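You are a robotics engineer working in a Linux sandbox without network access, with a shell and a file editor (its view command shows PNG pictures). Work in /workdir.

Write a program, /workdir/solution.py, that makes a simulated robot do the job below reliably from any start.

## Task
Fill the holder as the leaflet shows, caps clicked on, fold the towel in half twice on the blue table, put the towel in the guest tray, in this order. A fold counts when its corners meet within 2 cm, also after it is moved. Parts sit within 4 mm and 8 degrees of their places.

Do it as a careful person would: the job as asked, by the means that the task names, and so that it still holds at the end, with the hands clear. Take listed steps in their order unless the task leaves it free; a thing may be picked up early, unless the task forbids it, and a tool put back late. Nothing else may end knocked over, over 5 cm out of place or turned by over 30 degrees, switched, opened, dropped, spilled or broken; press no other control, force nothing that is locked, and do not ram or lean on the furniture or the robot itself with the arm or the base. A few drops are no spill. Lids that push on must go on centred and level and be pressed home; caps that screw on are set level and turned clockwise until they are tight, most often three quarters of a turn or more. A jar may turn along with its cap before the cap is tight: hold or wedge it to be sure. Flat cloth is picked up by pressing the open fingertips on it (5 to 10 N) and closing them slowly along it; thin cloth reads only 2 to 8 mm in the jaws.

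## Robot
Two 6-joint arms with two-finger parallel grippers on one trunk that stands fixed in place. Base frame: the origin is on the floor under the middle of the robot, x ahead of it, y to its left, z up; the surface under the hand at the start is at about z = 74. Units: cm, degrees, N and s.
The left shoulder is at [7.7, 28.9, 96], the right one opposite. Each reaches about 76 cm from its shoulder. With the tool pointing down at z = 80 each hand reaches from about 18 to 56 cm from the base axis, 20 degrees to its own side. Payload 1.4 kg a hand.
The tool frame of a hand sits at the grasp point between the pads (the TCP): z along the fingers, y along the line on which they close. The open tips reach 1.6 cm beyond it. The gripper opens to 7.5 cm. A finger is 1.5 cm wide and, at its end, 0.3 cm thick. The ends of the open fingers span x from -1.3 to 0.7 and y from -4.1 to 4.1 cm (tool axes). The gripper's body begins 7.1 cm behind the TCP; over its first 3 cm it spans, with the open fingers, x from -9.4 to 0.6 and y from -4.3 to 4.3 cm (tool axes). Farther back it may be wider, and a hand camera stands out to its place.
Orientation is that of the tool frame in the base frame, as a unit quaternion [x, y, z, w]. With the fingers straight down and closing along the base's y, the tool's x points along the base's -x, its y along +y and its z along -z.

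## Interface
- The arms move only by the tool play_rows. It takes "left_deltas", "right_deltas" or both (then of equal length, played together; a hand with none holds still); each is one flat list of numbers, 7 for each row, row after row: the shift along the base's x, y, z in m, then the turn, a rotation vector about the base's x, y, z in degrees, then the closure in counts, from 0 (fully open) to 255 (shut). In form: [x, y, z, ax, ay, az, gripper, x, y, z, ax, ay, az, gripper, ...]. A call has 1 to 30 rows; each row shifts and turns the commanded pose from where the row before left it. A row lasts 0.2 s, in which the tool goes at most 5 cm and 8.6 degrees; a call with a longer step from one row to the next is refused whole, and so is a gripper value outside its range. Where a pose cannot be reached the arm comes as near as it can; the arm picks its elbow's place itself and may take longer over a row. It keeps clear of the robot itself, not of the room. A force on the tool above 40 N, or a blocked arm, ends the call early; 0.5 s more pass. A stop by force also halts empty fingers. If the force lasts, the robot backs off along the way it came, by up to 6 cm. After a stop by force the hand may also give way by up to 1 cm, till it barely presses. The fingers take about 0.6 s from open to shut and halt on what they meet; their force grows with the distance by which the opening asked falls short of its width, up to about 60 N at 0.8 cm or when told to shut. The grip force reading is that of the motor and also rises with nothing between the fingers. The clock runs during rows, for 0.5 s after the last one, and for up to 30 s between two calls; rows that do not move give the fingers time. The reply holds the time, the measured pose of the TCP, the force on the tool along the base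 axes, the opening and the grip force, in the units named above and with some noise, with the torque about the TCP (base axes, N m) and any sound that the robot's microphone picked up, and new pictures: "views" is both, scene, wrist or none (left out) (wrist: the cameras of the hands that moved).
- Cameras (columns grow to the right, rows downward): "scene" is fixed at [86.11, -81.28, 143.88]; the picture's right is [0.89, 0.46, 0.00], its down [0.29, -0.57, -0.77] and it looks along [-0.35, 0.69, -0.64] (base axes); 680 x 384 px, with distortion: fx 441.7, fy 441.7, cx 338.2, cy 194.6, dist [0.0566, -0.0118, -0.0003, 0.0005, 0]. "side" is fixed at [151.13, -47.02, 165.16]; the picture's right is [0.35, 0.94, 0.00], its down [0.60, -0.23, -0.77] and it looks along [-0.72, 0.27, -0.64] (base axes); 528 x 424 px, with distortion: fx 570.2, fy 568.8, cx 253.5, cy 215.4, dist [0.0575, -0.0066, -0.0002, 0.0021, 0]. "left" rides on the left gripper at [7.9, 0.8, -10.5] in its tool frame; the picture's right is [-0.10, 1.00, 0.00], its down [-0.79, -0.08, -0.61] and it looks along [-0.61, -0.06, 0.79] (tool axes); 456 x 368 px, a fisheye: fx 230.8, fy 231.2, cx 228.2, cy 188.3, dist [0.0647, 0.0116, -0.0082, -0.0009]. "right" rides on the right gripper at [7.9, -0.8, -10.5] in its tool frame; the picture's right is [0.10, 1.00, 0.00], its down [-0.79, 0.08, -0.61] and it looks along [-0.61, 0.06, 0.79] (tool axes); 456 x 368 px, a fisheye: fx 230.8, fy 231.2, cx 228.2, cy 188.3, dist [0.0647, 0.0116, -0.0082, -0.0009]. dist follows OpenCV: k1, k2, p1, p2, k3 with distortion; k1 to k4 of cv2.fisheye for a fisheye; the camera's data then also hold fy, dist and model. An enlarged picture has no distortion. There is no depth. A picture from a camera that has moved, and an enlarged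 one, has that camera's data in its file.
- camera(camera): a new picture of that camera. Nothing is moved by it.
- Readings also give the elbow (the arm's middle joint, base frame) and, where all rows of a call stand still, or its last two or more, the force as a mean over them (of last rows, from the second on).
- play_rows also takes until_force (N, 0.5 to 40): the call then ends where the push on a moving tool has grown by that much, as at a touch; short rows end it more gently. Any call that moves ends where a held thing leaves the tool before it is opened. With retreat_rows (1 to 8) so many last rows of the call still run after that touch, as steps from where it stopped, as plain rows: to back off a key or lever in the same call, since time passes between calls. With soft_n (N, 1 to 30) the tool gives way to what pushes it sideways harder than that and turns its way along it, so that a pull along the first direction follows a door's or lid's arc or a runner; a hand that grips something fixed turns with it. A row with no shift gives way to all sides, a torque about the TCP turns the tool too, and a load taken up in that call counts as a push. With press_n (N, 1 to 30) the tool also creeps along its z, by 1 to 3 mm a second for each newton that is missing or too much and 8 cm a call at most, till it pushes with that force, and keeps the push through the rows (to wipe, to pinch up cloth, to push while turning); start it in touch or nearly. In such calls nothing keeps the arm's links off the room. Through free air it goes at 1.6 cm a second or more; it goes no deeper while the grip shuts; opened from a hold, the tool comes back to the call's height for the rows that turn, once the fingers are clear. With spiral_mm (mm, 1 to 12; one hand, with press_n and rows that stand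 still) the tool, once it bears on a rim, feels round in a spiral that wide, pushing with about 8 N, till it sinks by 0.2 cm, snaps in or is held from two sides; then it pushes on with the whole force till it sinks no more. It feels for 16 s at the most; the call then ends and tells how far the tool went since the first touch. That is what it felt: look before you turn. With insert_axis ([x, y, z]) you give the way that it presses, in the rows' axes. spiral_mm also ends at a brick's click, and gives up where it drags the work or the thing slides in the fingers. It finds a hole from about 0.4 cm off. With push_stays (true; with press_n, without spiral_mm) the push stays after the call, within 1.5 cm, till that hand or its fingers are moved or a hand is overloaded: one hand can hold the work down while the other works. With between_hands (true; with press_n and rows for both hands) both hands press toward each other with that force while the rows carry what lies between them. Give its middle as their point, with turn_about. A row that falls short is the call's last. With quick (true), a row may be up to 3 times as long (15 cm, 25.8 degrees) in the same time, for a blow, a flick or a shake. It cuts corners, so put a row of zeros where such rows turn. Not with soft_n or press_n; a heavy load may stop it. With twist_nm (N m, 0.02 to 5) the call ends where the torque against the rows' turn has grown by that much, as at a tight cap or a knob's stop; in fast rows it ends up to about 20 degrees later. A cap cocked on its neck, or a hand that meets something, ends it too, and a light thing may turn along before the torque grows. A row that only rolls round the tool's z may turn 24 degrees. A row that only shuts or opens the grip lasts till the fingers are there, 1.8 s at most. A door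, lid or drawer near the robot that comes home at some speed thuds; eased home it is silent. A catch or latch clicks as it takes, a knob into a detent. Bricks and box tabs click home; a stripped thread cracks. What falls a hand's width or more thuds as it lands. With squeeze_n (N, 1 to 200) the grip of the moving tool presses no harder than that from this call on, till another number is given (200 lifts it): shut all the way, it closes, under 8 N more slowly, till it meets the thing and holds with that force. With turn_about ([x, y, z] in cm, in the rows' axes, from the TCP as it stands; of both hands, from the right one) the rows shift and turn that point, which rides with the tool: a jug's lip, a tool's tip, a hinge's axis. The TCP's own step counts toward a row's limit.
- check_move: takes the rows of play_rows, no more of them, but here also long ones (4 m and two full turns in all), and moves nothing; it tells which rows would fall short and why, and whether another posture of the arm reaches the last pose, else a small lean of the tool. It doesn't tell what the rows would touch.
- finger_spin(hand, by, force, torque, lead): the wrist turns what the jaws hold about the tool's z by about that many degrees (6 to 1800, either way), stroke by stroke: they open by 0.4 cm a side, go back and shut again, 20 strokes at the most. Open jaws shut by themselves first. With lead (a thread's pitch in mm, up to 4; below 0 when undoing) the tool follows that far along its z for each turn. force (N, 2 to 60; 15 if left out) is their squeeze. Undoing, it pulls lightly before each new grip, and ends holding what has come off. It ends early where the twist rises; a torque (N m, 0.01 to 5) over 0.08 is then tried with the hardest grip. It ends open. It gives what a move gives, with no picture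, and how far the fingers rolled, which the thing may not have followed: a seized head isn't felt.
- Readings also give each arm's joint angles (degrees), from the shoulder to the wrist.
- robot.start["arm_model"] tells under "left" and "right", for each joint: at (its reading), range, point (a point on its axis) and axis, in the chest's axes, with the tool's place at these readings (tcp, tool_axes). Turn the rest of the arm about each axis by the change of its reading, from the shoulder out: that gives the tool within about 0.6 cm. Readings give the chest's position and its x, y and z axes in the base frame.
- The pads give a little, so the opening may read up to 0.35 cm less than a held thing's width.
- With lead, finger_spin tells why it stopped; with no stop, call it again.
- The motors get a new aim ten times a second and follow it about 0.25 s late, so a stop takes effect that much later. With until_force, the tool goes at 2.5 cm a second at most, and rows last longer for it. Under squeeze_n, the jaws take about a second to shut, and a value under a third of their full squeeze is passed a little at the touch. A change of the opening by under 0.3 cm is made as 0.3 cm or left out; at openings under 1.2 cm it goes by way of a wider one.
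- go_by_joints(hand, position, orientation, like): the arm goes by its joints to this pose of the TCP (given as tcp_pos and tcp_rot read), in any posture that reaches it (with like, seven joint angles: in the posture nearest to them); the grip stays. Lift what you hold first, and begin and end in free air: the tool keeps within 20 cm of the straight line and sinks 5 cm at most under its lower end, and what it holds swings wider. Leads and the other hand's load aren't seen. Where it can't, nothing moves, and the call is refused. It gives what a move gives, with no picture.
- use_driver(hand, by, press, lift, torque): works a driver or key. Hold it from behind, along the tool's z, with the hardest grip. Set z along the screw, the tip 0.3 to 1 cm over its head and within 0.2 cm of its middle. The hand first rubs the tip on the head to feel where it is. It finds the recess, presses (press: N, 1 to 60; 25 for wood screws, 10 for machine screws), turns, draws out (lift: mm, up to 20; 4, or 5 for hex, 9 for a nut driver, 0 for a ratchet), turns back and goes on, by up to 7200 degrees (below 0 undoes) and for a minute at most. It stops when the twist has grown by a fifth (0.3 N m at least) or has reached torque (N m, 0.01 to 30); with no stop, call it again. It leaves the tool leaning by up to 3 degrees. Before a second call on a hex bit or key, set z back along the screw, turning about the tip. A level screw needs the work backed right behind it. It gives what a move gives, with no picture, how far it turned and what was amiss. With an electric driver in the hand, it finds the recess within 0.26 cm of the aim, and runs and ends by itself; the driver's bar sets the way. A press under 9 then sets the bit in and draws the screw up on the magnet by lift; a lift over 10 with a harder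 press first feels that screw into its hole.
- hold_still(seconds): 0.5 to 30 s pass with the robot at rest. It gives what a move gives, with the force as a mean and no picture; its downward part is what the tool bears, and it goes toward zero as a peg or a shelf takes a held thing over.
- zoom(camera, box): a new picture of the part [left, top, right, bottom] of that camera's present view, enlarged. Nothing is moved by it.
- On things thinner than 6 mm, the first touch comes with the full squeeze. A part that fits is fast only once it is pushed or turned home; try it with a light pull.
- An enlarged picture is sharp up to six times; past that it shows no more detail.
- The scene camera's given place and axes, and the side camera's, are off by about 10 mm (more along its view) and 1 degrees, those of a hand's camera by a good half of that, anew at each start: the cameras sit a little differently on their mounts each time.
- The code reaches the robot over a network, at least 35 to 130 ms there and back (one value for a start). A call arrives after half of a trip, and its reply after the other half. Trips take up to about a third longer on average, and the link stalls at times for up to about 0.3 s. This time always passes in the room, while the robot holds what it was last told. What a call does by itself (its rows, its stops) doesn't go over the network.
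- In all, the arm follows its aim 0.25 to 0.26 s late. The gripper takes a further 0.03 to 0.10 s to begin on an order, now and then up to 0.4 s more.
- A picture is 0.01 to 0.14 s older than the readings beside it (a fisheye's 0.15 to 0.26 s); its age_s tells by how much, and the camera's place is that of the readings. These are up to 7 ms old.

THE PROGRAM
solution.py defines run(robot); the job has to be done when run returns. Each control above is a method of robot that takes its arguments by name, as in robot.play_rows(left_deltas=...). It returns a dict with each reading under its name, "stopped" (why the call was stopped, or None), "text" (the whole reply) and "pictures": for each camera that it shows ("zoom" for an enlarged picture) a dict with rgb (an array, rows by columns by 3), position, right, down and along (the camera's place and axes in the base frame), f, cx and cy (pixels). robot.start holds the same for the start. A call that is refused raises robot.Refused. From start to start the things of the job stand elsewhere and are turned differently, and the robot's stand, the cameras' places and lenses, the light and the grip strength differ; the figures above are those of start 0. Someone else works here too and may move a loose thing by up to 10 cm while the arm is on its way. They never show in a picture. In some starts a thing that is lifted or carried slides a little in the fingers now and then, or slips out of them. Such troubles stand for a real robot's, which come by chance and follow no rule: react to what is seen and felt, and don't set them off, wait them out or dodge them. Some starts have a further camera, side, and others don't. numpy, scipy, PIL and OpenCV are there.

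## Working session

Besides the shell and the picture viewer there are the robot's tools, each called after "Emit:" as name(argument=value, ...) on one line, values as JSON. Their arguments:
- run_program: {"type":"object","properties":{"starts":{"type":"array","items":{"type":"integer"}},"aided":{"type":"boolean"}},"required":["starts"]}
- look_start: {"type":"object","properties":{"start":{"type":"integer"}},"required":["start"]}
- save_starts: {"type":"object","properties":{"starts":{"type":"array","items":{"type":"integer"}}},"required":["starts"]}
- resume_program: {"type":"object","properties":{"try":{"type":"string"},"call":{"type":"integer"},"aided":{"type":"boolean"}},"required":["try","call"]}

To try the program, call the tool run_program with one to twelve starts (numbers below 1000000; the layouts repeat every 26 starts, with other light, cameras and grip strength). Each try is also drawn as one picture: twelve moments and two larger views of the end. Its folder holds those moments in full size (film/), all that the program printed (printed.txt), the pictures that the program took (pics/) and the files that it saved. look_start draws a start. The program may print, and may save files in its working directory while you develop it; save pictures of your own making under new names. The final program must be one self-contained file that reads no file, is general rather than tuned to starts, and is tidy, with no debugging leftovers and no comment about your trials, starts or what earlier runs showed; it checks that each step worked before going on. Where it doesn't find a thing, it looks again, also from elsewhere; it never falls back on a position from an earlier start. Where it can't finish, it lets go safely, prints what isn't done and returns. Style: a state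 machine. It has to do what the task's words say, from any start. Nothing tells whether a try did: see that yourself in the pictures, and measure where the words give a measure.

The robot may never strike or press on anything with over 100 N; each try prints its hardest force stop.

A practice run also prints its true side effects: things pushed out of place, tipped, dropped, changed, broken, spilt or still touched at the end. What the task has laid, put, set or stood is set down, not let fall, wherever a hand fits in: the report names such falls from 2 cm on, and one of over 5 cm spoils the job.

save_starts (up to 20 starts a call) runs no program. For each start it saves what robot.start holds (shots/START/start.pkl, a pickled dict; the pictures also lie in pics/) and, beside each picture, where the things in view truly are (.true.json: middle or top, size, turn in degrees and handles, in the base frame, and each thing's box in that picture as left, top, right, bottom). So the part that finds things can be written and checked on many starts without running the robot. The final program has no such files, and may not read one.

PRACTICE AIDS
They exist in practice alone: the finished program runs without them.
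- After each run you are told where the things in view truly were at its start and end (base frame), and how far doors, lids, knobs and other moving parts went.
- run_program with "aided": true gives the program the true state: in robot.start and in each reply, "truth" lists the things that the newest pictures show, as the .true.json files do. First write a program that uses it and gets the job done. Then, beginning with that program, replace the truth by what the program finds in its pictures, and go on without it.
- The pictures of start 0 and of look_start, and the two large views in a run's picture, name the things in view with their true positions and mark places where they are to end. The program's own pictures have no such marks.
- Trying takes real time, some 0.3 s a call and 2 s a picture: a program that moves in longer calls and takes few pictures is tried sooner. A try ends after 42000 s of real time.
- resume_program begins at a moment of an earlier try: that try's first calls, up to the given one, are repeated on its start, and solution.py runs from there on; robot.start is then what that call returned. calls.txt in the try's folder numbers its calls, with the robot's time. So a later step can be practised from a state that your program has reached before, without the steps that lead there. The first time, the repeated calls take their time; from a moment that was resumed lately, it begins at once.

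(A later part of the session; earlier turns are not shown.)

```bash
cd /workdir; cat src/d_scene.py
```

```text
# ---------------------------------------------------------------------------------------------
# The scene: what stands where
# ---------------------------------------------------------------------------------------------

HOLDER_HALF = np.array([14.3, 3.0])
HOLDER_TOP = TABLE_Z + 2.4
SEAT_Z = TABLE_Z + 0.8
HOLES = np.outer(np.arange(-2, 3) * 5.6, [1, 0, 0])
PLATE = grid([-13.8, -8.4, -2.8, 2.8, 8.4, 13.8], [-2.4, -1.2, 0, 1.2, 2.4])
HOLDER_PLAN = [((HOLES[k] + CIRCLE[::3] * 1.9)[:, :2], {**dict.fromkeys(RING_COLOURS[k], 0.05), k: 0.12})
               for k in BOTTLES]
HOLDER_PLAN += [(PLATE, {WHITE: 0.25, OTHER: 0.25, TABLE: -0.15}),
                (np.r_[grid(np.arange(-12, 13, 3), [-5.5, 5.5]), grid([-16.5, 16.5], [-2, 0, 2])],
                 {TABLE: 0.15, YELLOW: 0.1, WHITE: -0.1})]

TRAY_HALF = np.array([10.0, 13.5])
TRAY_Z = TABLE_Z + 1.6
TRAY_FLOOR = 0.5
TRAY_RIM = np.r_[grid([-1, 1], np.linspace(-0.8, 0.8, 7)), grid(np.linspace(-0.8, 0.8, 7), [-1, 1])]
TRAY_PLAN = [(np.concatenate([TRAY_RIM * (TRAY_HALF - inward) for inward in (0.2, 0.9, 2)]),
              {BROWN: 0.5, ORANGE: 0.5, TABLE: -0.5}),
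             (np.concatenate([TRAY_RIM * (TRAY_HALF + outward) for outward in (0.6, 1.3, 2, 2.8)]),
              {BROWN: -0.3, ORANGE: -0.3, TABLE: 0.4, YELLOW: 0.2})]
# The leaflet leans back from its foot, which lies along its own x.
LEAFLET_PLAN = [(grid(np.linspace(-19, 19, 14), [1, 2]), {WHITE: 0.3, OTHER: 0.2, TABLE: -0.3}),
                (grid([-19.8, 19.8], [0.6, 1.2]), {WHITE: 0.2, OTHER: 0.15, TABLE: -0.2}),
                (grid(np.linspace(-19, 19, 14), [-0.8]), {TABLE: 0.3}),
                (grid([-22.2, 22.2], [0.6, 1.2]), {TABLE: 0.2})]
# The table lies on the +y side of its near edge.
EDGE_PLAN = [(grid(np.linspace(-30, 30, 21), [0.7, 2]), {TABLE: 0.5}),
             (grid(np.linspace(-30, 30, 21), [-0.7, -2]), {TABLE: -0.5, WHITE: 0.5, OTHER: 0.5})]


def box_gap(pose, low, high, points):
    """Signed distance of points from a box given in the axes of a pose."""
    local = carry(inverse(pose), points)
    beyond = np.maximum(np.subtract(low, local), np.subtract(local, high))
    return norm(np.maximum(beyond, 0)) + np.minimum(beyond.max(-1), 0)


def post_gap(centre, radius, top, points):
    aside, above = norm(points[..., :2] - centre[:2]) - radius, points[..., 2] - top
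    return np.hypot(np.maximum(aside, 0), np.maximum(above, 0)) + np.minimum(np.maximum(aside, above), 0)


def leaflet_gap(pose, points, half_width=21.0):
    before_face = carry(inverse(pose), points) @ [0, -0.9, 0.43]
    return np.maximum(box_gap(pose, (-half_width, 0, -5), (half_width, 19.5, 26.5), points), before_face)


def body_gap(points):
    """Distance of points from the robot's beam, its mast and the feet of its arms."""
    gap = box_gap(np.eye(4), (-9, -43.3, 78), (16.3, 43.3, 86.2), points)
    for centre, radius, top in (((0, 0), 4.5, 200), ((6.5, 30), 5.4, 103), ((6.5, -30), 5.4, 103)):
        gap = np.minimum(gap, post_gap(np.array(centre), radius, top, points))
    return gap


class Thing:
    """A bottle or a cap that rests on the table or, once seated, stands in the holder."""

    def __init__(self, kind, mark, support, attitude):
        self.kind, self.mark, self.support, self.attitude = kind, mark, support, attitude
        self.seated = self.capped = self.perched = False
        self.failures = self.checks = self.votes = 0

    @property
    def oriented(self):
        """Whether it is clear which end is which: a fallen cap or shaker must have shown one."""
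        return self.votes > 0 or self.attitude != 90 or self.kind not in (CAP, PURPLE)

    @property
    def plain(self):
        """Whether its pose is sure enough for it to be taken straight to its place."""
        return self.oriented and not self.perched

    @property
    def z(self):
        return SEAT_Z if self.seated else TABLE_Z

    @property
    def local(self):
        """Its pose in the axes of its landmark."""
        return resting(self.kind, UP * self.z, 0, self.attitude)

    @property
    def offset(self):
        """The point of its landmark by which it is followed."""
        return carry(self.local, 6.2 * UP if self.seated else middle_of(self.kind))

    @property
    def size(self):
        """Radius and height of a post that encloses it."""
        if self.attitude == 90:
            return (1.5, 2.5) if self.kind == CAP else (3.8, 3.2)
        return (1.25, 1.7) if self.kind == CAP else (1.6, 8.0 if self.capped else 7.2)

    @property
    def shape(self):
        if not self.seated:
            return shape_of(self.kind)
        body = (((1.6, 3.8),) + (SHAKER if self.kind == PURPLE else BODY)[2:], (self.kind,), 4.0)
        top = (tuple((r, z + 6.2) for r, z in LID) if self.capped else NECK, (WHITE,), -1)
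        return [body] if self.kind == PURPLE else [body, top]


class Scene:
    """Keeps track of the holder, the bottles and the caps in every picture that is taken."""

    def __init__(self):
        self.calibration = Calibration()
        self.things = []
        self.holder_mark = None
        self.holder_support = 0.0
        self.blues = {}
        self.table = self.leaflet = self.tray = None
        self.heap = np.zeros((0, 3))
        self.cells = grid(np.arange(0, 85, 2.5), np.arange(-55, 85, 2.5), [TABLE_Z])
        self.searched = np.zeros(len(self.cells), bool)
        self.sought, self.last_known = BOTTLES + (CAP,), {}

    @property
    def holder(self):
        return self.calibration.landmark(self.holder_mark)

    def hole(self, kind):
        return at_height(carry(self.holder, HOLES[kind]), SEAT_Z)

    def foot(self, thing):
        x, y, _, lift = self.calibration.values[thing.mark]
        return np.array([x, y, thing.z + lift])

    def heading(self, thing):
        return self.calibration.plan(thing.mark)[2]

    def pose(self, thing):
        return self.calibration.landmark(thing.mark, 0) @ thing.local

    def known(self, thing):
        """Whether a thing has been seen well enough to be gripped."""
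        height_known = self.calibration.covariance[thing.mark[3], thing.mark[3]] < 0.3 ** 2
        return thing.support > 1.2 and height_known and (thing.oriented or thing.checks >= 4)

    def loose(self, kind):
        """The things of a kind that rest on the table and have been seen well, best first."""
        things = [thing for thing in self.things if thing.kind == kind and not thing.seated and self.known(thing)]
        return sorted(things, key=lambda thing: -thing.support)[:4 if kind == CAP else 1]

    def seated(self, kind):
        return next((thing for thing in self.things if thing.kind == kind and thing.seated), None)

    def add(self, kind, foot, support, sigma=30.0, heading=0.0, attitude=0, lift=None):
        if attitude == -90:
            heading, attitude = heading + 180, 90
        thing = Thing(kind, self.calibration.add_landmark(*foot[:2], heading, sigma, 10, lift), support, attitude)
        thing.perched = lift is not None
        self.things.append(thing)
        return thing

    def renew(self, thing, foot, sigma, turned=0.0):
        thing.mark = self.calibration.add_landmark(*foot[:2], self.heading(thing) + turned, sigma, 10, thing.mark[3])

    def reverse(self, thing):
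        """The thing's ends have been mistaken for each other."""
        if thing.attitude == 90:
            self.renew(thing, self.foot(thing), 0.3, 180)
        else:
            thing.attitude = 180 - thing.attitude
        thing.votes = 1

    def renew_holder(self, plan=None, sigma=0.25):
        """From now on the holder, with all that is in it, may stand a little (or quite) elsewhere."""
        old = self.holder
        plan = self.calibration.plan(self.holder_mark) if plan is None else plan
        self.holder_mark = self.calibration.add_landmark(*plan, sigma, 4 * sigma)
        for thing in self.things:
            if thing.seated:
                self.renew(thing, carry(self.holder @ inverse(old), self.foot(thing)), sigma)

    def fixture_gap(self, points, hollow=False):
        """Distance from the holder, the leaflet and the tray; of a hollow tray only the rim counts."""
        if self.holder_mark is None:
            return np.full(np.shape(points)[:-1], 99.0)
        gap = box_gap(self.holder, np.r_[-HOLDER_HALF, -5], np.r_[HOLDER_HALF, 2.4], points)
        if self.tray is not None:
            tray = box_gap(self.tray, np.r_[-TRAY_HALF, -5], np.r_[TRAY_HALF, 2.8], points)
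            gap = np.minimum(gap, np.hypot(tray.clip(0), self.within_tray(points).clip(0)) if hollow else tray)
        if self.leaflet is not None:
            gap = np.minimum(gap, leaflet_gap(self.leaflet, points))
        return gap

    def within_tray(self, points):
        """How far points lie in from the tray's rim."""
        return (TRAY_HALF - 0.6 - abs(carry(inverse(self.tray), points)[..., :2])).min(-1)

    def things_gap(self, points, skip=()):
        """Distance from the bottles and the caps."""
        gap = np.full(np.shape(points)[:-1], 99.0)
        for thing in self.things:
            if thing not in skip and thing.support > 0.45:
                foot, (radius, height) = self.foot(thing), thing.size
                gap = np.minimum(gap, post_gap(foot, radius, foot[2] + height, points))
        return gap

    def gap(self, points, skip=(), hollow=False, margin=0.0):
        """Distance from everything on the table but the towel; an unseen leaflet is taken to be wide and near."""
        gap = np.minimum(self.fixture_gap(points, hollow), self.things_gap(points, skip) - margin)
        if self.leaflet is None and self.holder_mark is not None:
            gap = np.minimum(gap, leaflet_gap(self.holder @ shift([0, 4, 0]), points, 36.0))
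        return gap

    def heap_gap(self, points):
        """Distance of points from the crumpled towel."""
        if not len(self.heap):
            return np.full(np.shape(points)[:-1], 99.0)
        return np.minimum(cKDTree(self.heap).query(points, distance_upper_bound=8)[0], 8) - 0.8

    def may_perch(self, kind, point):
        """Whether a bottle that has fallen here may rest on the holder, the tray or the towel."""
        low = at_height(point, TABLE_Z + 1)
        return kind != CAP and kind in self.last_known and min(self.fixture_gap(low), self.heap_gap(low)) < 2.5

    def inset(self, points):
        """How far points lie in from the table's near edge."""
        return carry(inverse(self.table), points)[..., 1]

    def find_fixtures(self, views):
        """Finds the table's near edge, the leaflet, the tray and the crumpled towel in these pictures."""
        for view in views:
            self.calibration.aim(view)
        holder, yaw = self.holder, self.calibration.plan(self.holder_mark)[2]
        plan, score = match_plan(views, TABLE_Z, EDGE_PLAN, carry(holder, [0, -32, 0]), 10, yaw + np.arange(-30, 31, 1.5))
        if score > 0.6:
            self.table = flat_pose(*plan)
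        plan, score = match_plan(views, TABLE_Z, LEAFLET_PLAN, carry(holder, [0, 12, 0]), 20, yaw + np.arange(-20, 21, 2))
        if score > 0.55:
            self.leaflet = flat_pose(*plan)
        self.find_tray(views, carry(holder, [25, -10, 0]), 30)
        self.find_heap(views)

    def find_heap(self, views):
        cells = carry(self.holder, grid(np.arange(-55, 40, 1.5), np.arange(-36, 12, 1.5), np.arange(0.5, 9, 1.5)))
        labels = np.array([view.label_at(cells) for view in views])
        seen, yellow = (labels < DARK).sum(0), (labels == YELLOW).sum(0)
        self.heap = cells[(yellow >= np.maximum(2, 0.6 * seen)) & ((labels == TABLE).sum(0) <= 0.08 * seen)]

    def find_tray(self, views, around, reach):
        plan, _ = match_plan(views, TRAY_Z, TRAY_PLAN, around, reach, np.arange(-90, 90, 5), 0.8)
        plan, score = match_plan(views, TRAY_Z, TRAY_PLAN, plan, 2, plan[2] + np.arange(-5, 6), 0.3)
        if score > 0.3:
            self.tray = flat_pose(*plan)
        return score > 0.3

    def tray_moved(self, views):
        """Where bare table shows in the tray's place, the tray is looked for anew."""
        rim = carry(self.tray, np.c_[TRAY_RIM * (TRAY_HALF - 1.8), np.full(len(TRAY_RIM), TRAY_Z - TABLE_Z)])
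        moved = max(np.sum(view.label_at(rim) == TABLE) for view in views) > 3
        return moved and self.find_tray(views, place(self.tray), 14)

    def view(self, camera, picture, angles=None):
        view = View(picture, self.blues.get(camera))
        self.blues.setdefault(camera, view.blue)
        self.calibration.add_shot(camera, view, angles)
        return view

    def observe(self, view, covers=()):
        """Takes in a picture. The covers are outlines of what the hands hold."""
        sightings = [sighting for kind in self.sought
                     for sighting in detect(view, kind, kind in self.last_known, self.may_perch)
                     if not any(inside(hull, sighting.pixel[None], 2)[0] for hull in covers)]
        self.lock_on(view, sightings)
        seen = self.track(view, covers)
        if self.holder_mark is None or self.holder_gone(view):
            self.search_holder(view)
        for thing in seen:
            if thing.votes < 0 and not thing.seated:
                self.reverse(thing)
        self.forget_missing(view, seen)
        self.forget_mistaken(view, sightings)
        self.add_new(view, sightings)
        if view.camera in HANDS:
            near = norm(self.cells - view.eye) < 42
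            self.searched |= near & (view.label_at(self.cells) == TABLE) & (view.label_at(self.cells + UP) == TABLE)
        return seen

    def lose(self, thing, point):
        """A thing is no longer where it was."""
        if thing in self.things:
            self.things.remove(thing)
        self.search_anew(thing.kind, point)

    def take(self, thing):
        """A thing is in a hand. There is only one of each bottle, so all that was taken for it is gone too."""
        self.things.remove(thing)
        if thing.kind != CAP:
            self.things = [other for other in self.things if other.kind != thing.kind]
            self.last_known.pop(thing.kind, None)

    def search_anew(self, kind, point):
        self.last_known[kind] = at_height(point, TABLE_Z)
        self.searched &= norm(self.cells - self.last_known[kind]) > 22

    def doubtful(self, kind):
        """The best sighting of a missing thing, if it is worth another look."""
        return max((thing for thing in self.things if thing.kind == kind and not thing.seated and not self.known(thing)
                    and thing.checks < 1.5 + 2 * thing.support), key=lambda thing: thing.support, default=None)

    def place_to_search(self, kind):
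        """The nearest part of the table that has not yet been seen bare."""
        usual = carry(self.holder, [-18, -16, 0])
        cells = self.cells + UP
        free = ~self.searched & (self.inset(cells) > 1) & (self.gap(cells) > 1) & (self.heap_gap(cells) > 0.5)
        free &= (carry(inverse(self.holder), cells)[:, 1] < 25) & (body_gap(cells + 7 * UP) > -4)
        if not free.any():
            return None
        crowd = np.array([len(near) for near in cKDTree(cells[free]).query_ball_point(cells[free], 6)])
        best = cells[free][np.argmin(norm(cells[free] - self.last_known.get(kind, usual)) - 0.5 * crowd)]
        self.searched |= norm(cells - best) < 4
        return best

    def sigma(self, view, mark, offset):
        return np.sqrt(np.trace(self.calibration.doubt(view, mark, offset)))

    def unmistakable(self, view, thing):
        """Caps are all alike: they can be told apart only where the camera's pose is well known."""
        return thing.kind != CAP or self.sigma(view, thing.mark, thing.offset) < 1.0

    def candidates(self, view, sighting):
        """The known things that a sighting could be."""
        ray, matches = view.ray(sighting.pixel), []
        for thing in self.things:
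            if thing.kind == sighting.kind and thing.attitude % 180 == sighting.attitude:
                line = carry(self.pose(thing), middle_of(thing.kind)) - view.eye
                miss = line - ray * norm(line)
                doubt = self.calibration.doubt(view, thing.mark, thing.offset) + 0.3 ** 2 * np.eye(3)
                if miss @ np.linalg.solve(doubt, miss) < 14:
                    matches.append(thing)
        return matches

    def lock_on(self, view, sightings):
        """While the camera's pose is in doubt, bottles, holder and caps settle it roughly in turn."""
        calibration, count = self.calibration, len(self.calibration.bearings)
        for kinds in (BOTTLES, (), (CAP,)):
            before = len(calibration.bearings)
            for sighting in sightings:
                matches = self.candidates(view, sighting) if sighting.kind in kinds else []
                for thing in matches if len(matches) == 1 else []:
                    if not thing.seated and self.sigma(view, thing.mark, thing.offset) > 0.25 and self.unmistakable(view, thing):
                        spread = 3 * sighting.quality * np.eye(2)
                        calibration.add_bearing(view, thing.mark, thing.offset, sighting.point(view), spread)
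            if not kinds and self.holder_mark is not None:
                self.lock_on_holder(view)
            if len(calibration.bearings) > before:
                calibration.solve(4)
                calibration.aim(view)
        del calibration.bearings[count:]

    def lock_on_holder(self, view):
        sigma = self.sigma(view, self.holder_mark, UP * HOLDER_TOP)
        if sigma > 0.25:
            x, y, yaw = self.calibration.plan(self.holder_mark)
            reach, swing = min(2 + 4 * sigma, 14), min(8 + 2 * round(sigma), 18)
            plan, score = match_plan([view], HOLDER_TOP, HOLDER_PLAN, (x, y), reach, yaw + np.arange(-swing, swing + 1, 2), 0.35)
            if score > 0.55:
                for hole in HOLES[::4]:
                    self.calibration.add_bearing(view, self.holder_mark, hole + UP * HOLDER_TOP,
                                                 carry(flat_pose(*plan, HOLDER_TOP), hole), np.eye(2))

    def fit_things(self, view, covers):
        hulls = {thing: hulls_of(view, thing.shape, self.pose(thing))
                 for thing in self.things if thing.support > 1.2}
        fits = []
        for thing in self.things:
            foot = self.foot(thing)
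            in_view = view.label_at(at_height(foot, thing.offset[2])) != UNSEEN and norm(foot - view.eye) > 5
            if not in_view or not self.unmistakable(view, thing):
                continue
            nearer = [hull for other in hulls if norm(self.foot(other) - view.eye) < norm(foot - view.eye)
                      for hull in hulls[other]]
            pose, quality, spread = spot(view, thing.shape, self.pose(thing), 0.6, nearer + list(covers))
            firmness = np.linalg.eigvalsh(spread)[0]
            if firmness > 2.5 and quality > (0.3 if thing.seated else 0.36 if firmness > 5.5 else 0.6):
                thing.votes = min(thing.votes + end_vote(view, thing.kind, pose), 2)
                for along in (-2, 2) if thing.attitude == 90 else (0,):
                    offset = thing.offset + (along, 0, 0)
                    fits.append((thing, offset, carry(pose @ inverse(thing.local), offset), spread))
        if self.holder_mark is not None:
            covers = list(covers) + [hull for parts in hulls.values() for hull in parts]
            for kind in BOTTLES:
                centre = at_height(self.hole(kind), HOLDER_TOP)
                if view.scale(centre) * unit(view.eye - centre)[2] > 2.2:
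                    pose, quality, spread = spot(view, [(RING, RING_COLOURS[kind], -1)], shift(centre), 0.6, covers)
                    if quality > 0.65 and np.linalg.eigvalsh(spread)[0] > 3:
                        fits.append((None, HOLES[kind] + UP * HOLDER_TOP, place(pose), spread))
        return fits

    def track(self, view, covers):
        """Fits each known outline where it is expected. What has shifted gets a new landmark."""
        calibration, count = self.calibration, len(self.calibration.bearings)
        fits = [(thing, offset, view.project(point), spread)
                for thing, offset, point, spread in self.fit_things(view, covers)]
        for second_go in (False, True):
            del calibration.bearings[count:]
            for thing, offset, pixel, spread in fits:
                mark = thing.mark if thing else self.holder_mark
                point = view.eye + view.ray(pixel) * norm(carry(calibration.landmark(mark, 0), offset) - view.eye)
                calibration.add_bearing(view, mark, offset, point, spread)
            calibration.solve()
            calibration.aim(view)
            if second_go or not self.renew_shifted(view, fits):
                break
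        seen = list(dict.fromkeys(fit[0] for fit in fits if fit[0]))
        for thing in seen:
            thing.support += 0.8
        self.holder_support += sum(fit[0] is None for fit in fits)
        return seen

    def renew_shifted(self, view, fits):
        rings_off, renewed = [], False
        for thing, offset, pixel, spread in fits:
            point = carry(self.calibration.landmark(thing.mark if thing else self.holder_mark, 0), offset)
            off = norm(view.project(point) - pixel) > 1.5 + 0.22 * view.scale(point)
            if thing is None:
                rings_off.append(off)
            elif thing.seated and norm(self.foot(thing) - self.hole(thing.kind)) > 0.7:
                self.renew(thing, self.hole(thing.kind), 0.2)
                renewed = True
            elif off and np.linalg.eigvalsh(spread)[0] > 8:
                self.renew(thing, self.foot(thing), 0.25 if thing.seated else 1.0)
                renewed = True
        if sum(rings_off) > max(1, len(rings_off) / 2):
            self.renew_holder(sigma=1.0)
            renewed = True
        return renewed

    def share(self, view, thing, colours):
        """How much of a thing's core shows these colours."""
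        core = solid(shape_of(thing.kind)[0][0]) * 0.6 + middle_of(thing.kind) * 0.4
        return np.isin(view.label_at(carry(self.pose(thing), core)), colours).mean()

    def shows(self, view, thing):
        return thing in view.seen or self.share(view, thing, shape_of(thing.kind)[0][1]) > 0.9

    def absent(self, views, bottle):
        """Whether the pictures show the place of a seated bottle's shoulder without its colour."""
        foot = self.foot(bottle)
        labels = np.array([view.label_at(foot + 5.6 * UP + 1.3 * CIRCLE) for view in views])
        return np.sum(labels < DARK) > 30 and np.sum(labels == bottle.kind) < 3

    def forget_missing(self, view, seen):
        for thing in list(self.things):
            if thing not in seen and not thing.seated:
                bare = self.share(view, thing, TABLE) > 0.6 and self.sigma(view, thing.mark, thing.offset) < 1.0
                if bare and thing.support > 1.2:
                    self.lose(thing, self.foot(thing))
                elif bare or (thing.support < 1.2 and self.fixture_gap(self.foot(thing) + UP) < 0):
                    self.things.remove(thing)

    def forget_mistaken(self, view, sightings):
        """From afar a cap that lies looks much like one that stands; a clear sighting from near settles it."""
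        for sighting in sightings:
            point = sighting.point(view)
            if sighting.kind == CAP and sighting.quality > 0.7 and view.scale(point) > 8:
                self.things = [thing for thing in self.things if thing.kind != CAP
                               or thing.attitude % 180 == sighting.attitude or norm((self.foot(thing) - point)[:2]) > 2]

    def add_new(self, view, sightings):
        for sighting in sightings:
            kind, point = sighting.kind, sighting.point(view)
            rivals = [thing for thing in self.things if kind in (CAP, thing.kind)
                      and (thing.support > 1.2 or thing.kind != kind or thing.attitude == sighting.attitude)]
            hulls = [hull for thing in rivals for hull in hulls_of(view, thing.shape, self.pose(thing))]
            perched = self.may_perch(kind, point)
            if self.holder_mark is not None and not perched:
                corners = grid(*np.outer(HOLDER_HALF, [-1, 1]), [0, 2.4])
                hulls.append(view.hull(carry(self.holder, corners)))
            if self.candidates(view, sighting) or any(inside(hull, sighting.pixel[None])[0] for hull in hulls):
                continue
            if self.leaflet is not None and leaflet_gap(self.leaflet, np.linspace(point, view.eye, 40)).min() < 0:
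                continue
            lift = self.calibration.add_unknowns([sighting.lift], [1.5]) if perched else None
            thing = self.add(kind, point, sighting.quality, 30.0, sighting.heading, sighting.attitude, lift)
            self.calibration.add_bearing(view, thing.mark, thing.offset, point, sighting.spread * sighting.quality)
        self.calibration.solve(1)

    def holder_gone(self, view):
        labels = view.label(view.project(carry(self.holder, np.c_[PLATE * (1, 0.6), np.full(len(PLATE), 2.4)])))
        return np.sum(labels == TABLE) > 6 and self.sigma(view, self.holder_mark, UP * HOLDER_TOP) < 0.7

    def search_holder(self, view):
        if self.holder_mark is None or self.holder_support < 4:
            plan, _ = match_plan([view], HOLDER_TOP, HOLDER_PLAN, (52, 5), 36, np.arange(-180, 180, 4), 0.5)
        else:
            x, y, yaw = self.calibration.plan(self.holder_mark)
            plan, _ = match_plan([view], HOLDER_TOP, HOLDER_PLAN, (x, y), 14, yaw + np.arange(-48, 49, 4), 0.5)
        plan, score = match_plan([view], HOLDER_TOP, HOLDER_PLAN, plan, 1.5, plan[2] + np.arange(-3, 3.5, 1), 0.2)
        if score < 0.6:
            return
        if self.holder_mark is None:
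            self.holder_mark = self.calibration.add_landmark(*plan)
        else:
            self.renew_holder(plan, 1.0)
        for hole in HOLES[::4]:
            self.calibration.add_bearing(view, self.holder_mark, hole + UP * HOLDER_TOP,
                                         carry(flat_pose(*plan, HOLDER_TOP), hole), 0.5 * np.eye(2))
        self.calibration.solve()
```

```bash
cd /workdir; cat src/j_job.py; cat x11.py; cat dev.py
```

```text
# ---------------------------------------------------------------------------------------------
# The state machine
# ---------------------------------------------------------------------------------------------

MOST_UNFOLDINGS = 50
MOST_TRIES = 4
MOST_TROUBLES = 25


class Job:
    def __init__(self, robot):
        self.link = Link(robot)
        self.scene, self.arms = unknown_scene(self.link)
        self.way = self.missing = None
        self.troubles = self.searches = self.picks = self.folds = self.refolds = self.tries = 0
        self.towel = self.tips = self.top = self.ends = self.open_side = self.laid_at = None
        self.spread_site = self.fold_site = self.lane = None
        self.unfoldings, self.let_go_at = [], []
        self.surveyed = self.shifted = False
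        self.chance = np.random.default_rng(0)

    def survey(self):
        """Maps the table with all cameras and calibrates the arms on it."""
        scene, arms = self.scene, self.arms = unknown_scene(self.link)
        views = []
        for camera in self.link.fixed_cameras:
            views.append(scene.view(camera, self.link.picture(camera)))
            scene.observe(views[-1])
        views += [arm.look() for arm in arms]
        for ahead in grid([45], [0, 25, -25], [TABLE_Z]):
            views += look_with_either(arms, ahead, 0.3) if scene.holder_mark is None else []
        if scene.holder_mark is None:
            raise Trouble('the holder is not to be seen')
        scene.find_fixtures(views)
        for arm in arms[::-1]:
            arm.other.park()
            holder = place(scene.holder)
            things = np.mean([scene.foot(thing) for thing in scene.things if thing.support > 0.45] or [holder], 0)
            targets = [things, holder] if arm.hand == 'left' else [holder, carry(scene.holder, [20, -12, 0])]
            views += filter(None, (look_at(arm, target) for target in (targets + [(things + holder) / 2]) * 2))
        scene.find_fixtures(views)
        if scene.table is None or scene.tray is None or len(scene.last_known) > 2:
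            raise Trouble('the pictures give no clear map of the table')
        self.surveyed = True
        return 'choose'

    def target(self, kind):
        """Where a thing of this kind goes next, and the bottle that a cap would go on."""
        if kind != CAP:
            return self.scene.hole(kind), None
        bottle = next(bottle for bottle in map(self.scene.seated, BOTTLES[3::-1]) if not bottle.capped)
        return self.scene.foot(bottle) + CAP_SEAT * UP, bottle

    def choose(self):
        """Bottles first, then caps; a fallen bottle before the others, the far end of the holder before the near one."""
        scene = self.scene
        wanted = [kind for kind in BOTTLES[::-1] if not scene.seated(kind)]
        if not wanted and all(scene.seated(kind).capped for kind in BOTTLES[:4]):
            return 'inspect'
        self.missing = next((kind for kind in wanted or [CAP] if not scene.loose(kind)), None)
        if self.missing is not None:
            return 'search'
        ways = [plan_carry(self.arms, thing, *self.target(kind)) for kind in wanted or [CAP] for thing in scene.loose(kind)]
        ways = [way for way in ways if way]
        if not ways:
            raise Trouble('there is no way to grip the things that are left')
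        self.way = min(ways, key=lambda way: way.cost - 6 * way.thing.kind + 5 * way.thing.failures - 80 * way.thing.perched)
        return 'pick' if self.picks < 60 else 'give_up'

    def search(self):
        """Takes another look at a doubtful sighting, lengthwise if the thing lies, or else at unseen table."""
        scene, thing = self.scene, self.scene.doubtful(self.missing)
        self.searches += 1
        target = carry(scene.pose(thing), middle_of(thing.kind)) if thing else scene.place_to_search(self.missing)
        if (target is None or self.searches > 10) and self.missing == CAP and not self.shifted:
            return 'shift_towel'
        if target is None or self.searches > 50:
            return 'give_up'
        if thing:
            thing.checks += 1
        end_unclear = thing and not thing.oriented
        if not (end_unclear and look_with_either(self.arms, target, 1.0, CLOSE_VIEW, level(scene.heading(thing)))):
            look_with_either(self.arms, target, 1.0 if thing else 0.3)
        return 'choose'

    def pick(self):
        self.picks, self.searches = self.picks + 1, 0
        self.way.thing.failures += 1
        pick_up(self.way)
        return 'put'

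    def put(self):
        if not self.way.final:
            set_down(self.way)
        elif self.way.thing.kind == CAP:
            press_cap(self.way, self.target(CAP)[1])
        else:
            seat_bottle(self.way)
        return 'choose'

    def recover(self):
        """After trouble: find out what the hands still hold, get clear of the work and look."""
        self.lay_towel_down()
        self.unfoldings.append('setback')
        for arm in self.arms:
            if arm.load and self.way.snapped:
                self.target(CAP)[1].capped = True
                let_go(arm)
            arm.rise()
            if arm.load and not arm.has_load:
                self.scene.lose(arm.load, load_foot(arm))
                arm.load = None
            if arm.load:
                return 'replan'
        return 'survey' if not self.surveyed else 'choose' if self.scene.sought else 'view_towel'

    def lay_towel_down(self):
        """A towel that is left hanging might slide off the table, so one hand lays it out as after a shake."""
        holding = [arm for arm in self.arms if holds_cloth(arm)]
        hangs = self.lane is not None and any(nip_of(arm)[2] > TABLE_Z + 14 for arm in holding)
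        course = plan_rescue(holding, self.lane) if hangs else None
        if course:
            course.arm.other.grip(4.2, 3)
            course.arm.other.park()
            sweep({course.arm: course.poses()})
            release([course.arm])
            self.laid_at, self.tries = self.lane.mean(0), MOST_TRIES
        elif any(map(pinching, self.arms)):
            put_down(list(filter(pinching, self.arms)))

    def replan(self):
        """The hand still holds its load: it tries once more, then sets the thing down to grip it anew."""
        way, arm = self.way, self.way.arm
        check_load(arm)
        target, bottle = self.target(arm.load.kind)
        held = {(arm, way.slant): (0, way.pick)}
        again = cheapest_carry(way.thing, held, target, grasp_options([arm], arm.load.kind, target, 1.0, [bottle]), True)
        if again is None or way.setbacks:
            again = relay([arm], way.thing, held) or relay([arm], way.thing, held, None, 90) or again
        if again is None:
            raise Trouble(f'there is no place for the {NAMES[arm.load.kind]}')
        self.way, again.setbacks = again, way.setbacks + 1
        return 'put'

    def look_at_towel(self):
        scene = self.scene
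        around = self.towel.middle if self.towel else scene.heap.mean(0) if len(scene.heap) else spot_towel(self.arms)
        around, self.laid_at = at_height(around, TABLE_Z) if self.laid_at is None else self.laid_at, None
        self.towel = survey_towel(self.arms, around, 2 ** self.folds)
        return self.towel

    def best_tips(self):
        """The towel's tips, those first that are most like corners; chance keeps a vain try from repeating."""
        return sorted(self.tips, key=lambda tip: self.chance.normal(0, 0.1) + 0.5 * self.just_held(tip)
                      - tip.likeness - norm(tip.point - self.towel.middle) / 25)

    def just_held(self, tip):
        return any(norm((tip.point - nip)[:2]) < 8 for nip in self.let_go_at)

    @property
    def stuck(self):
        """Whether the last two tries have both ended in a setback."""
        return self.unfoldings[-3:].count('setback') > 1

    def shift_towel(self):
        """A cap that is nowhere to be seen may lie under the towel."""
        scene, towel = self.scene, self.look_at_towel()
        self.tips = towel.tips()
        lanes = carry(sites(scene, 28, 16)[0], [(8, 9, 0), (8, -9, 0)])
        lanes = lanes[np.argsort(abs(norm(lanes.mean(1) - towel.middle) - 30) + abs(scene.inset(lanes) - 19).max(1))[:3]]
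        course = plan_shake(self.arms, self.best_tips(), lanes)
        if course is None:
            raise Trouble('no tip of the towel is within reach')
        shake_out(course, towel)
        self.shifted, self.laid_at = True, lanes[0].mean(0)
        scene.find_heap(self.look_at_towel().views + fixed_views(self.link, scene))
        scene.search_anew(CAP, towel.middle)
        return 'choose'

    def inspect(self):
        """Looks whether the holder is filled as it should be; from then on only the towel and the tray matter."""
        scene = self.scene
        views = [view for kind in (ORANGE, PINK) for view in look_with_either(self.arms, scene.hole(kind) + 4 * UP, 0.5)]
        for bottle in map(scene.seated, BOTTLES):
            if scene.absent(views, bottle):
                scene.lose(bottle, scene.foot(bottle))
                return 'choose'
        scene.things, scene.sought = [thing for thing in scene.things if thing.seated], ()
        self.troubles, self.unfoldings = 0, []
        look_at_tray(self.arms)
        return 'view_towel'

    def view_towel(self):
        """Judges from the towel's outline how far the folding has got. An untidy towel is opened and folded again."""
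        towel = self.look_at_towel()
        if self.scene.tray_moved(towel.views) or self.fold_site is None:
            self.spread_site, self.fold_site = spreading_site(self.arms), folding_site(self.arms)
            self.lane = shaking_lane(self.scene, *self.spread_site)
        self.tips, self.top = towel.tips(), None
        if self.folds:
            near_side, depth, length, least_depth = towel.box(self.open_side)
            self.ends = Corner.pair(near_side, length)[::self.fold_site[1]]
            in_tray = self.scene.within_tray(towel.points).min() > -2
            leeway = 1.5 + in_tray + 0.3 * self.refolds
            neat = (least_depth > SHORT / 2 - 0.8 * leeway and depth < FOLDED_DEPTH + 0.7 * in_tray + leeway
                    and self.tries < MOST_TRIES)
            if neat and self.folds == 2 and abs(length - LONG / 2 - 0.5) < leeway:
                return 'finish' if in_tray else 'stow'
            if neat and abs(length - LONG - 1) < leeway:
                self.folds = 1
                return 'fold_across'
            self.refolds += 1
            self.top = LAYER * np.clip(round(LONG * SHORT / towel.area), 2, 4) + TRAY_FLOOR * in_tray
        self.folds = self.tries = 0
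        if len(self.unfoldings) >= MOST_UNFOLDINGS:
            return 'give_up'
        return 'shake_out' if self.top else 'fold_lengthwise'

    def shake_out(self):
        """A towel that is folded, or that has stayed doubled through an earlier shake, is taken by its top layer."""
        top = self.top or 2 * LAYER * (self.unfoldings.count('shake') % 2)
        tips = self.best_tips()
        course = plan_shake(self.arms, tips, [self.lane], top) or plan_shake(self.arms, tips, halves(self.lane), top)
        if course is None and self.unfoldings[-3:] == ['setback'] * 3:
            return 'give_up'
        if course is None:
            raise Trouble('no tip of the towel is within reach')
        self.unfoldings.append('shake')
        self.let_go_at = [place(course.poses()[0])]
        shake_out(course, self.towel)
        self.laid_at, self.let_go_at = self.lane.mean(0), []
        return 'view_towel'

    def spread_out(self):
        """Lifts the towel by two tips that lie far apart; those that hung lowest the last time are the surest."""
        site, depth = self.spread_site
        least = 0.1 if self.unfoldings[-1:] == ['shake'] else 0.65
        pairs = [pair for pair in combinations(self.tips, 2) if norm(pair[0].point - pair[1].point) > SHORT + 3
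                 and self.towel.promise(*pair) > (2 if all(map(self.just_held, pair)) else least)]
        uphill = site[:3, 0] * 0.03 * (self.unfoldings[-1:] != ['shake'])
        pairs.sort(key=lambda pair: (pair[0].point + pair[1].point) @ uphill - self.towel.promise(*pair)
                   + self.chance.normal(0, 0.05))
        plans = (plan_spread(self.arms, pair, site) for pair in pairs)
        courses = next(filter(None, plans), None) if 'shake' in self.unfoldings[-5:] and not self.stuck else None
        if courses is None:
            return 'shake_out'
        self.unfoldings.append('spread')
        self.let_go_at = [place(course.poses()[0]) for course in courses]
        spread_out(courses, self.towel, site, depth)
        self.let_go_at = [nip_of(arm) for arm in self.arms]
        self.laid_at = carry(site, [depth / 2, 0, 0])
        return 'view_towel'

    def fold_lengthwise(self):
        site, flap_side = self.fold_site
        worth_trying = self.towel.area > 0.45 * LONG * SHORT and self.unfoldings[-3:] != ['fold'] * 3 and not self.stuck
        least = 0.85 - 0.01 * len(self.unfoldings)
        plan = plan_fold(self.arms, self.towel, self.best_tips(), site, least) if worth_trying else None
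        if plan is None:
            return 'spread_out'
        self.unfoldings.append('fold')
        edge = fold_lengthwise(*plan, site, flap_side, least + 0.1)
        if edge is None:
            lay_out(plan[0], *self.spread_site)
            self.let_go_at = [nip_of(arm) for arm in self.arms]
            self.laid_at = carry(self.spread_site[0], [SHORT / 2, 0, 0])
        else:
            self.folds, self.open_side, self.laid_at = 1, azimuth(edge[:3, 0]), carry(edge, [SHORT / 4, 0, 0])
        return 'view_towel'

    def fold_across(self):
        self.tries += 1
        fold_across(self.arms, *self.ends)
        self.tries = 0
        self.folds, self.laid_at = 2, carry(self.ends[1].pose, [SHORT / 4, -self.ends[1].side * LONG / 4, 0])
        return 'view_towel'

    def stow(self):
        corner = self.ends[1]
        self.tries += 1
        look_at_tray(self.arms)
        arm, stance = take_stack(self.arms, corner)
        self.open_side = lay_stack(arm, corner.side, stance)
        self.tries, self.laid_at = 0, place(self.scene.tray) + 0.8 * UP
        return 'view_towel'

    def finish(self):
        self.withdraw()
        print('Done: the holder is filled and the folded towel lies in the tray.')

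    def give_up(self):
        self.withdraw()
        for kind in BOTTLES:
            bottle = self.scene.seated(kind)
            if bottle is None:
                print(f'Not done: the {NAMES[kind]} is not in the holder.')
            if kind != PURPLE and not (bottle and bottle.capped):
                print(f'Not done: the {NAMES[kind]} has no cap on.')
        print('Not done: the towel does not lie neatly folded in the tray.')

    def withdraw(self):
        """Sets down what the hands still hold and takes them away from the work."""
        for arm in self.arms:
            try:
                if arm.load or pinching(arm):
                    put_down([arm])
                arm.park()
            except Trouble as trouble:
                print(f'The {arm.hand} arm stays where it is: {trouble}.')

    STATES = ('survey', 'choose', 'search', 'pick', 'put', 'recover', 'replan', 'shift_towel', 'inspect', 'view_towel',
              'shake_out', 'spread_out', 'fold_lengthwise', 'fold_across', 'stow', 'finish', 'give_up')

    def work(self, state):
        """Runs the states, each of which names the next one."""
        while state in self.STATES:
            try:
                state = getattr(self, state)()
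            except Trouble as trouble:
                print(f'Setback in {state}: {trouble}.')
                self.troubles += 1
                state = 'recover' if self.troubles < MOST_TROUBLES else 'give_up'


def run(robot):
    Job(robot).work('survey')
_rng=np.random.default_rng(_START); _drops=[0]
_play=Link.play
def _play2(self,rows,**k):
    arm=next(iter(rows)); names=[f.name for f in _tb.extract_stack()[-7:]]; R=np.array(rows[arm],float)
    carrying=arm.load is not None and (('rise' in names and 'pick_up' in names) or ('travel' in names and 'bring' in names))
    if carrying and len(R)>3 and _drops[0]<4 and _rng.random()<0.17:
        _drops[0]+=1; n=_rng.integers(len(R)//2 if 'rise' in names else 1,len(R)); R=R[:n+2].copy(); R[n:,6]=closure_for(width_of(arm.load.kind)+1.0)
        _play(self,{arm:R}); r=_play(self,{arm:np.array([[0,0,0,0,0,0,255.]])}); arm.command=arm.read_pose
        L('   DROP',NAMES[arm.load.kind],load_foot(arm)); return {**r,'stopped':'left the tool'}
    return _play(self,rows,**k)
Link.play=_play2
def _end(self):
    self.withdraw(); print('END drops',_drops[0],'picks',self.picks)
Job.view_towel=_end
# ---- development instrumentation only ----
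import pickle as _pk, time as _tm, sys as _sys, os as _os, traceback as _tb, types as _ty, glob as _gl
np.set_printoptions(precision=2,suppress=True,linewidth=200,legacy='1.25')
_LOG=open('log.txt','w'); _T0=_tm.time(); _TR={'all':[],'n0':0}; _CALLS=[]
def L(*a):
    print(*a,file=_LOG); _LOG.flush()
def ncall(): return _TR['n0']+len(_CALLS)
_call=Link.call
def _logged(self,control,**k):
    r=_call(self,control,**k); _CALLS.append((control,k,{a:({c:{x:y for x,y in d.items() if x!='rgb'} for c,d in b.items()} if a=='pictures' else b) for a,b in r.items()}))
    if r.get('truth'): _TR['all']=r['truth']
    n=ncall(); fn=[f.name for f in _tb.extract_stack()[-9:-1] if f.name not in('play','run','_logged','_logged2','<module>','g','<genexpr>','<listcomp>','work','w_')][-3:]
    if control=='play_rows':
        o={a:b for a,b in k.items() if 'deltas' not in a}; hs=[h for h in HANDS if h+'_deltas' in k]
        extra=[l[:90] for l in r['text'].split('\n') if any(w in l for w in('heard','short'))]
        L(n,'t%.0f'%r['time_s'],'>'.join(fn),len(k[hs[0]+'_deltas'])//7,o or '',*['%s %s F%s gap %s/%s'%(h[0],np.array(r[h+'_tcp_pos']),np.array(r[h+'_wrist_force']),r[h+'_finger_gap'],r[h+'_finger_force']) for h in hs],(r['stopped'] or '')[:75],*extra)
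    else: L(n,control,*k.values(),'>'.join(fn))
    for c,p in (r.get('pictures') or {}).items():
        if p.get('rgb') is not None:
            _os.makedirs('my',exist_ok=True); cv2.imwrite('my/%03d_%s.png'%(n,c),p['rgb'][...,::-1])
    return r
Link.call=_logged
def truth(name): return [t for t in _TR['all'] if name in t['name']]
def near(p,d=3.5): return [(t['name'][-12:],t['centre'],t['tilt']) for t in _TR['all'] if 'centre' in t and norm(np.array(t['centre'])-p)<d and 'tilt' in t]
def after(owner,name,note):
    f=getattr(owner,name) if owner else globals()[name]
    def w_(*a,**k):
        r=f(*a,**k); L('     ',name,*note(r,*a)); return r
    if owner: setattr(owner,name,w_)
    else: globals()[name]=w_
after(Arm,'approach',lambda r,arm,goal,*a:(difference(goal,arm.pose),))
after(None,'check_load',lambda q,arm:(place(arm.grasp),'foot',place(arm.pose@arm.grasp),near(place(arm.pose))))
def _snap(job,state):
    _sys.modules[__name__]=m=_ty.ModuleType(__name__); m.__dict__.update(globals())
    rb,job.link.robot=job.link.robot,None; pics=job.link.readings.pop('pictures',None)
    _os.makedirs('snap',exist_ok=True)
    for h,l in job.scene.calibration.lights.items():
        if len(l)>=12: l[:]=[None]*12
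    try: _pk.dump((job,state,ncall()),open('snap/%03d.pkl'%ncall(),'wb'))
    except Exception as e: L('snap failed',repr(e))
    job.link.robot=rb
    if pics is not None: job.link.readings['pictures']=pics
class _Un(_pk.Unpickler):
    def find_class(self,m,n): return globals()[n] if n in globals() and 'numpy' not in m and m!='builtins' else super().find_class(m,n)
def resumed(robot):
    robot.start.setdefault('pictures',{})
    p=[l for l in open('/workdir/resume.txt').read().split() if l.split('/')[0].split('_')[1]==_os.getcwd().split('/')[-1].split('_')[1]][-1]
    p,_,at=p.partition(':'); job,state,n=_Un(open('/workdir/runs/'+p,'rb')).load(); _TR['n0']=int(at or n)
    job.link.robot=robot; job.link.readings.update(robot.start); _TR['all']=robot.start.get('truth') or []
    fresh=Job(robot); job.troubles=0; job.surveyed=True; job.link.fixed_cameras=[c for c in('side','scene') if c in job.scene.blues]
    for old,new in ((job,fresh),(job.scene,fresh.scene),(job.link,fresh.link),*zip(job.arms,fresh.arms)):
        for k,v in vars(new).items(): old.__dict__.setdefault(k,v)
    for a in job.arms if at else (): a.command,a.closure,a.lag,a.drift=a.read_pose,255*(1-min(a.gap,7.5)/7.5),np.zeros(6),np.eye(4)
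    return job,state
def _note(job,name,r):
    w=getattr(job,'way',None)
    if name.startswith('choose') and r=='pick': L('   way',NAMES[w.thing.kind],w.arm.hand,'slant',w.slant,w.pick,w.put,'cost %.1f'%w.cost,'final',w.final,'at',job.scene.foot(w.thing),'to',w.target)
    if name in('survey','search'): L('   things',[(t.kind,job.scene.foot(t)[:2].round(1).tolist(),round(t.support,1)) for t in job.scene.things])
def _wrap(name):
    f=getattr(Job,name)
    def g(self):
        if _tm.time()-_T0>_CAP and name in('spread_out','search'): raise RuntimeError('time cap')
        L('==',name,'call',ncall(),'real %.0f'%(_tm.time()-_T0)); _snap(self,name)
        try: r=f(self)
        except Trouble as e: L('   TROUBLE',e); raise
        _note(self,name,r); return r
    setattr(Job,name,g)
for _n in getattr(Job,'STATES',('survey','choose_bottle','choose_cap','pick','put')): _wrap(_n)
def main(robot):
    job,state=resumed(robot) if robot.start.get('time_s',1)>0 else (Job(robot),'survey')
    job.work(state)
def run(robot):
    _pk.dump(dict(robot.start),open('start.pkl','wb'))
    try: main(robot)
    except Exception: L(_tb.format_exc()); print(_tb.format_exc().splitlines()[-1])
    finally: _pk.dump(_CALLS,open('calls.pkl','wb'))
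for _k,_v in dict(votes=0,checks=0).items(): setattr(Thing,_k,_v)
# towel logging
def TC(): return np.array(_TR.get('towel',{'own_corners':np.zeros((4,3))})['own_corners'])
_logged0=Link.call
def _logged2(self,control,**k):
    r=_logged0(self,control,**k)
    if truth('towel'): _TR['towel']=truth('towel')[0]
    return r
Link.call=_logged2
def tell(tag):
    c=TC(); D=lambda i,j:round(norm((c[i]-c[j])[:2]),1); L('  ##',tag,c.tolist(),'open',_TR.get('towel',{}).get('lies_open'),'d03,12',D(0,3),D(1,2),'01,23',D(0,1),D(2,3),'02,13',D(0,2),D(1,3))
def which(p):
    d=norm((TC()-p)[:,:2]); return 'c%d:%.1f'%(d.argmin(),d.min())
def local(corner,d=5): 
    c=carry(inverse(corner.pose),TC())*(1,corner.side,1); return {i:x.round(1).tolist() for i,x in enumerate(c) if norm(x[:2])<d}
def draw_towel(job):
    f=job.towel; c=f.middle; k=.16; ax=np.arange(-28,28,k); P=grid(ax+c[0],ax+c[1],[f.cells[0,0,2]]).reshape(len(ax),len(ax),3)[::-1,::-1]
    W=np.array([(v.label_at(P)<DARK)*norm(P-v.eye)**-12*1e20+1e-9 for v in f.views]); I=np.array([v.sample(v.image,v.project(P)) for v in f.views])
    im=((I*W[...,None]).sum(0)/W.sum(0)[...,None]).astype(np.uint8).copy(); px=lambda p:(int((28-p[1]+c[1])/k),int((28-p[0]+c[0])/k))
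    for p in f.cells[f.mask&~ndimage.binary_erosion(f.mask)][::2]: cv2.circle(im,px(p),0,(0,255,0))
    for j,p in enumerate(TC()): cv2.circle(im,px(p),3,(255,0,0),-1); cv2.putText(im,str(j),px(p+[.6,-.6,0]),0,.5,(255,0,0),1)
    for t in job.tips if not job.folds else (): cv2.line(im,px(t.corner.point),px(carry(t.corner.pose,[0,-4*t.corner.side,0])),(0,255,255),2) if t.flat else cv2.line(im,px(t.point),px(t.point+4*t.likeness*level(t.outward)),(255,255,255),2)
    cv2.putText(im,'%s:%d %s'%(_os.getcwd().split('start')[-1],ncall(),job.unfoldings[-1:]),(3,340),0,.55,(255,255,0),2); cv2.imwrite('t%03d.png'%ncall(),im[...,::-1])
_note0=_note
def _note(job,name,r):
    _note0(job,name,r)
    if name=='view_towel':
        f=job.towel; tell('view area %.0f views %d -> %s'%(f.area,len(f.views),r)); draw_towel(job)
        if job.open_side is not None and (job.folds or job.refolds>_TR.get('rf',0)): _TR['rf']=job.refolds; L('  ## box',np.round(f.box(job.open_side)[1:],1),'tray',round(job.scene.within_tray(f.points).min(),1))
        if not job.folds: L('  ## tips',[(which(t.point),round(t.corner.score,2),round(float(t.fill),2),round(t.striped,1)) for t in job.tips])
after(None,'stretch',lambda r,arms:('##',round(r,1),'z',TC()[:,2]))
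def keep(name,c,v): _sys.modules[__name__].__dict__.update(globals()); _pk.dump((name,c,v,TC()),open('snap/look%03d.pkl'%ncall(),'wb'))
_look=Arm.look
def _look2(self): _TR['view']=v=_look(self); return v
Arm.look=_look2
after(None,'sight_corner',lambda r,arm,c,n,*a:('##',arm.hand,'score %.2f'%r.score,'moved',difference(c.pose,r.pose)[[0,1,5]].round(1),local(r),keep('sight%d'%n,r,_TR['view']) or ''))
_take_hold=take_hold
def take_hold(*P):
    n=ncall(); _take_hold(*P)
    for p in P:
        arm,h=p.arm,p.corner.hem(p.facing)
        L('      nip_hem ## op',p.grip.opening,arm.hand,'calls',ncall()-n,'gap',arm.gap,arm.reading('finger_force'),'stray',p.stray[:2].round(1),'nip',(carry(inverse(h.pose),nip_of(arm))*(1,h.side,1)).round(1),'tilt',round(np.degrees(np.arcsin(arm.pose[:3,2]@h.pose[:3,0]))),'side',h.side,local(h,8))
after(None,'release',lambda r,arms,*a:(tell('released') or '',))
_fitted=Corner.fitted
def _fit2(self,views,layers=1,reach=2.5,swing=12):
    r=_fitted(self,views,layers,reach,swing)
    if 'fold_lengthwise' in [f.name for f in _tb.extract_stack()[-3:]]: L('      lower ## score %.2f'%r.score,'moved',difference(self.pose,r.pose)[[0,1,5]].round(1),local(r))
    return r
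Corner.fitted=_fit2
_sweep=sweep
def stage(): return next((f.name for f in _tb.extract_stack()[::-1] if f.name in('fold_lengthwise','fold_across','stow','cycle')),None)
def film(arm,c,half):
    for cam in [x for x in ('side','scene') if x in arm.scene.blues and _os.path.exists('/workdir/FILM')][:1]:
        v=_TR[cam]=_TR.get(cam) or View(arm.link.call('camera',camera=cam)['pictures'][cam])
        px=v.project(c); s=half*v.scale(c); box=np.clip(np.r_[px-s,px+s],0,np.r_[v.size,v.size])
        if min(box[2:]-box[:2])>20: cv2.imwrite('o%04d_%s_%s.png'%(ncall(),stage()[-4:],cam[:2]),arm.link.call('zoom',camera=cam,box=[int(b) for b in box])['pictures']['zoom']['rgb'][...,::-1])
def sweep(paths,speed=3.0,held=True):
    arm=next(iter(paths)); st=stage()
    if st and nip_of(arm)[2]<TABLE_Z+3 and held: film(arm,nip_of(arm),11)
    _sweep(paths,speed,held)
    if st:
        c=np.mean([nip_of(a) for a in paths],0); h=c[2]-TABLE_Z; film(arm,c-h/2*UP,26 if len(paths)>1 else 11+h/3)
def _slim(v): return {k:(x.astype(np.uint8) if k=='image' else x) for k,x in vars(v).items()}
View.__getstate__=_slim
# fold diagnostics
_release=release
def release(arms,opening=3.0,ways_out=None):
    fr=_sys._getframe(1); name,V=fr.f_code.co_name,fr.f_locals
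    refs={'fold_lengthwise':lambda:V['seen'],'fold_across':lambda:[V['end']]}.get(name,lambda:[])()
    for arm,c in zip(arms,refs): L('      laid ##',arm.hand,'nip',(carry(inverse(c.pose),nip_of(arm))*(1,c.side,1)).round(1),'lean',round(np.degrees(np.arcsin(-c.side*arm.pose[:3,2]@c.pose[:3,1]))),local(c))
    _release(arms,opening,ways_out)
    for arm,c in zip(arms,refs):
        v=arm.look(); L('      after ##',local(c)); keep(name,c,v)
_START=int(_os.getcwd().split('start')[-1]) if 'start' in _os.getcwd() else 0
_CAP=2700
```

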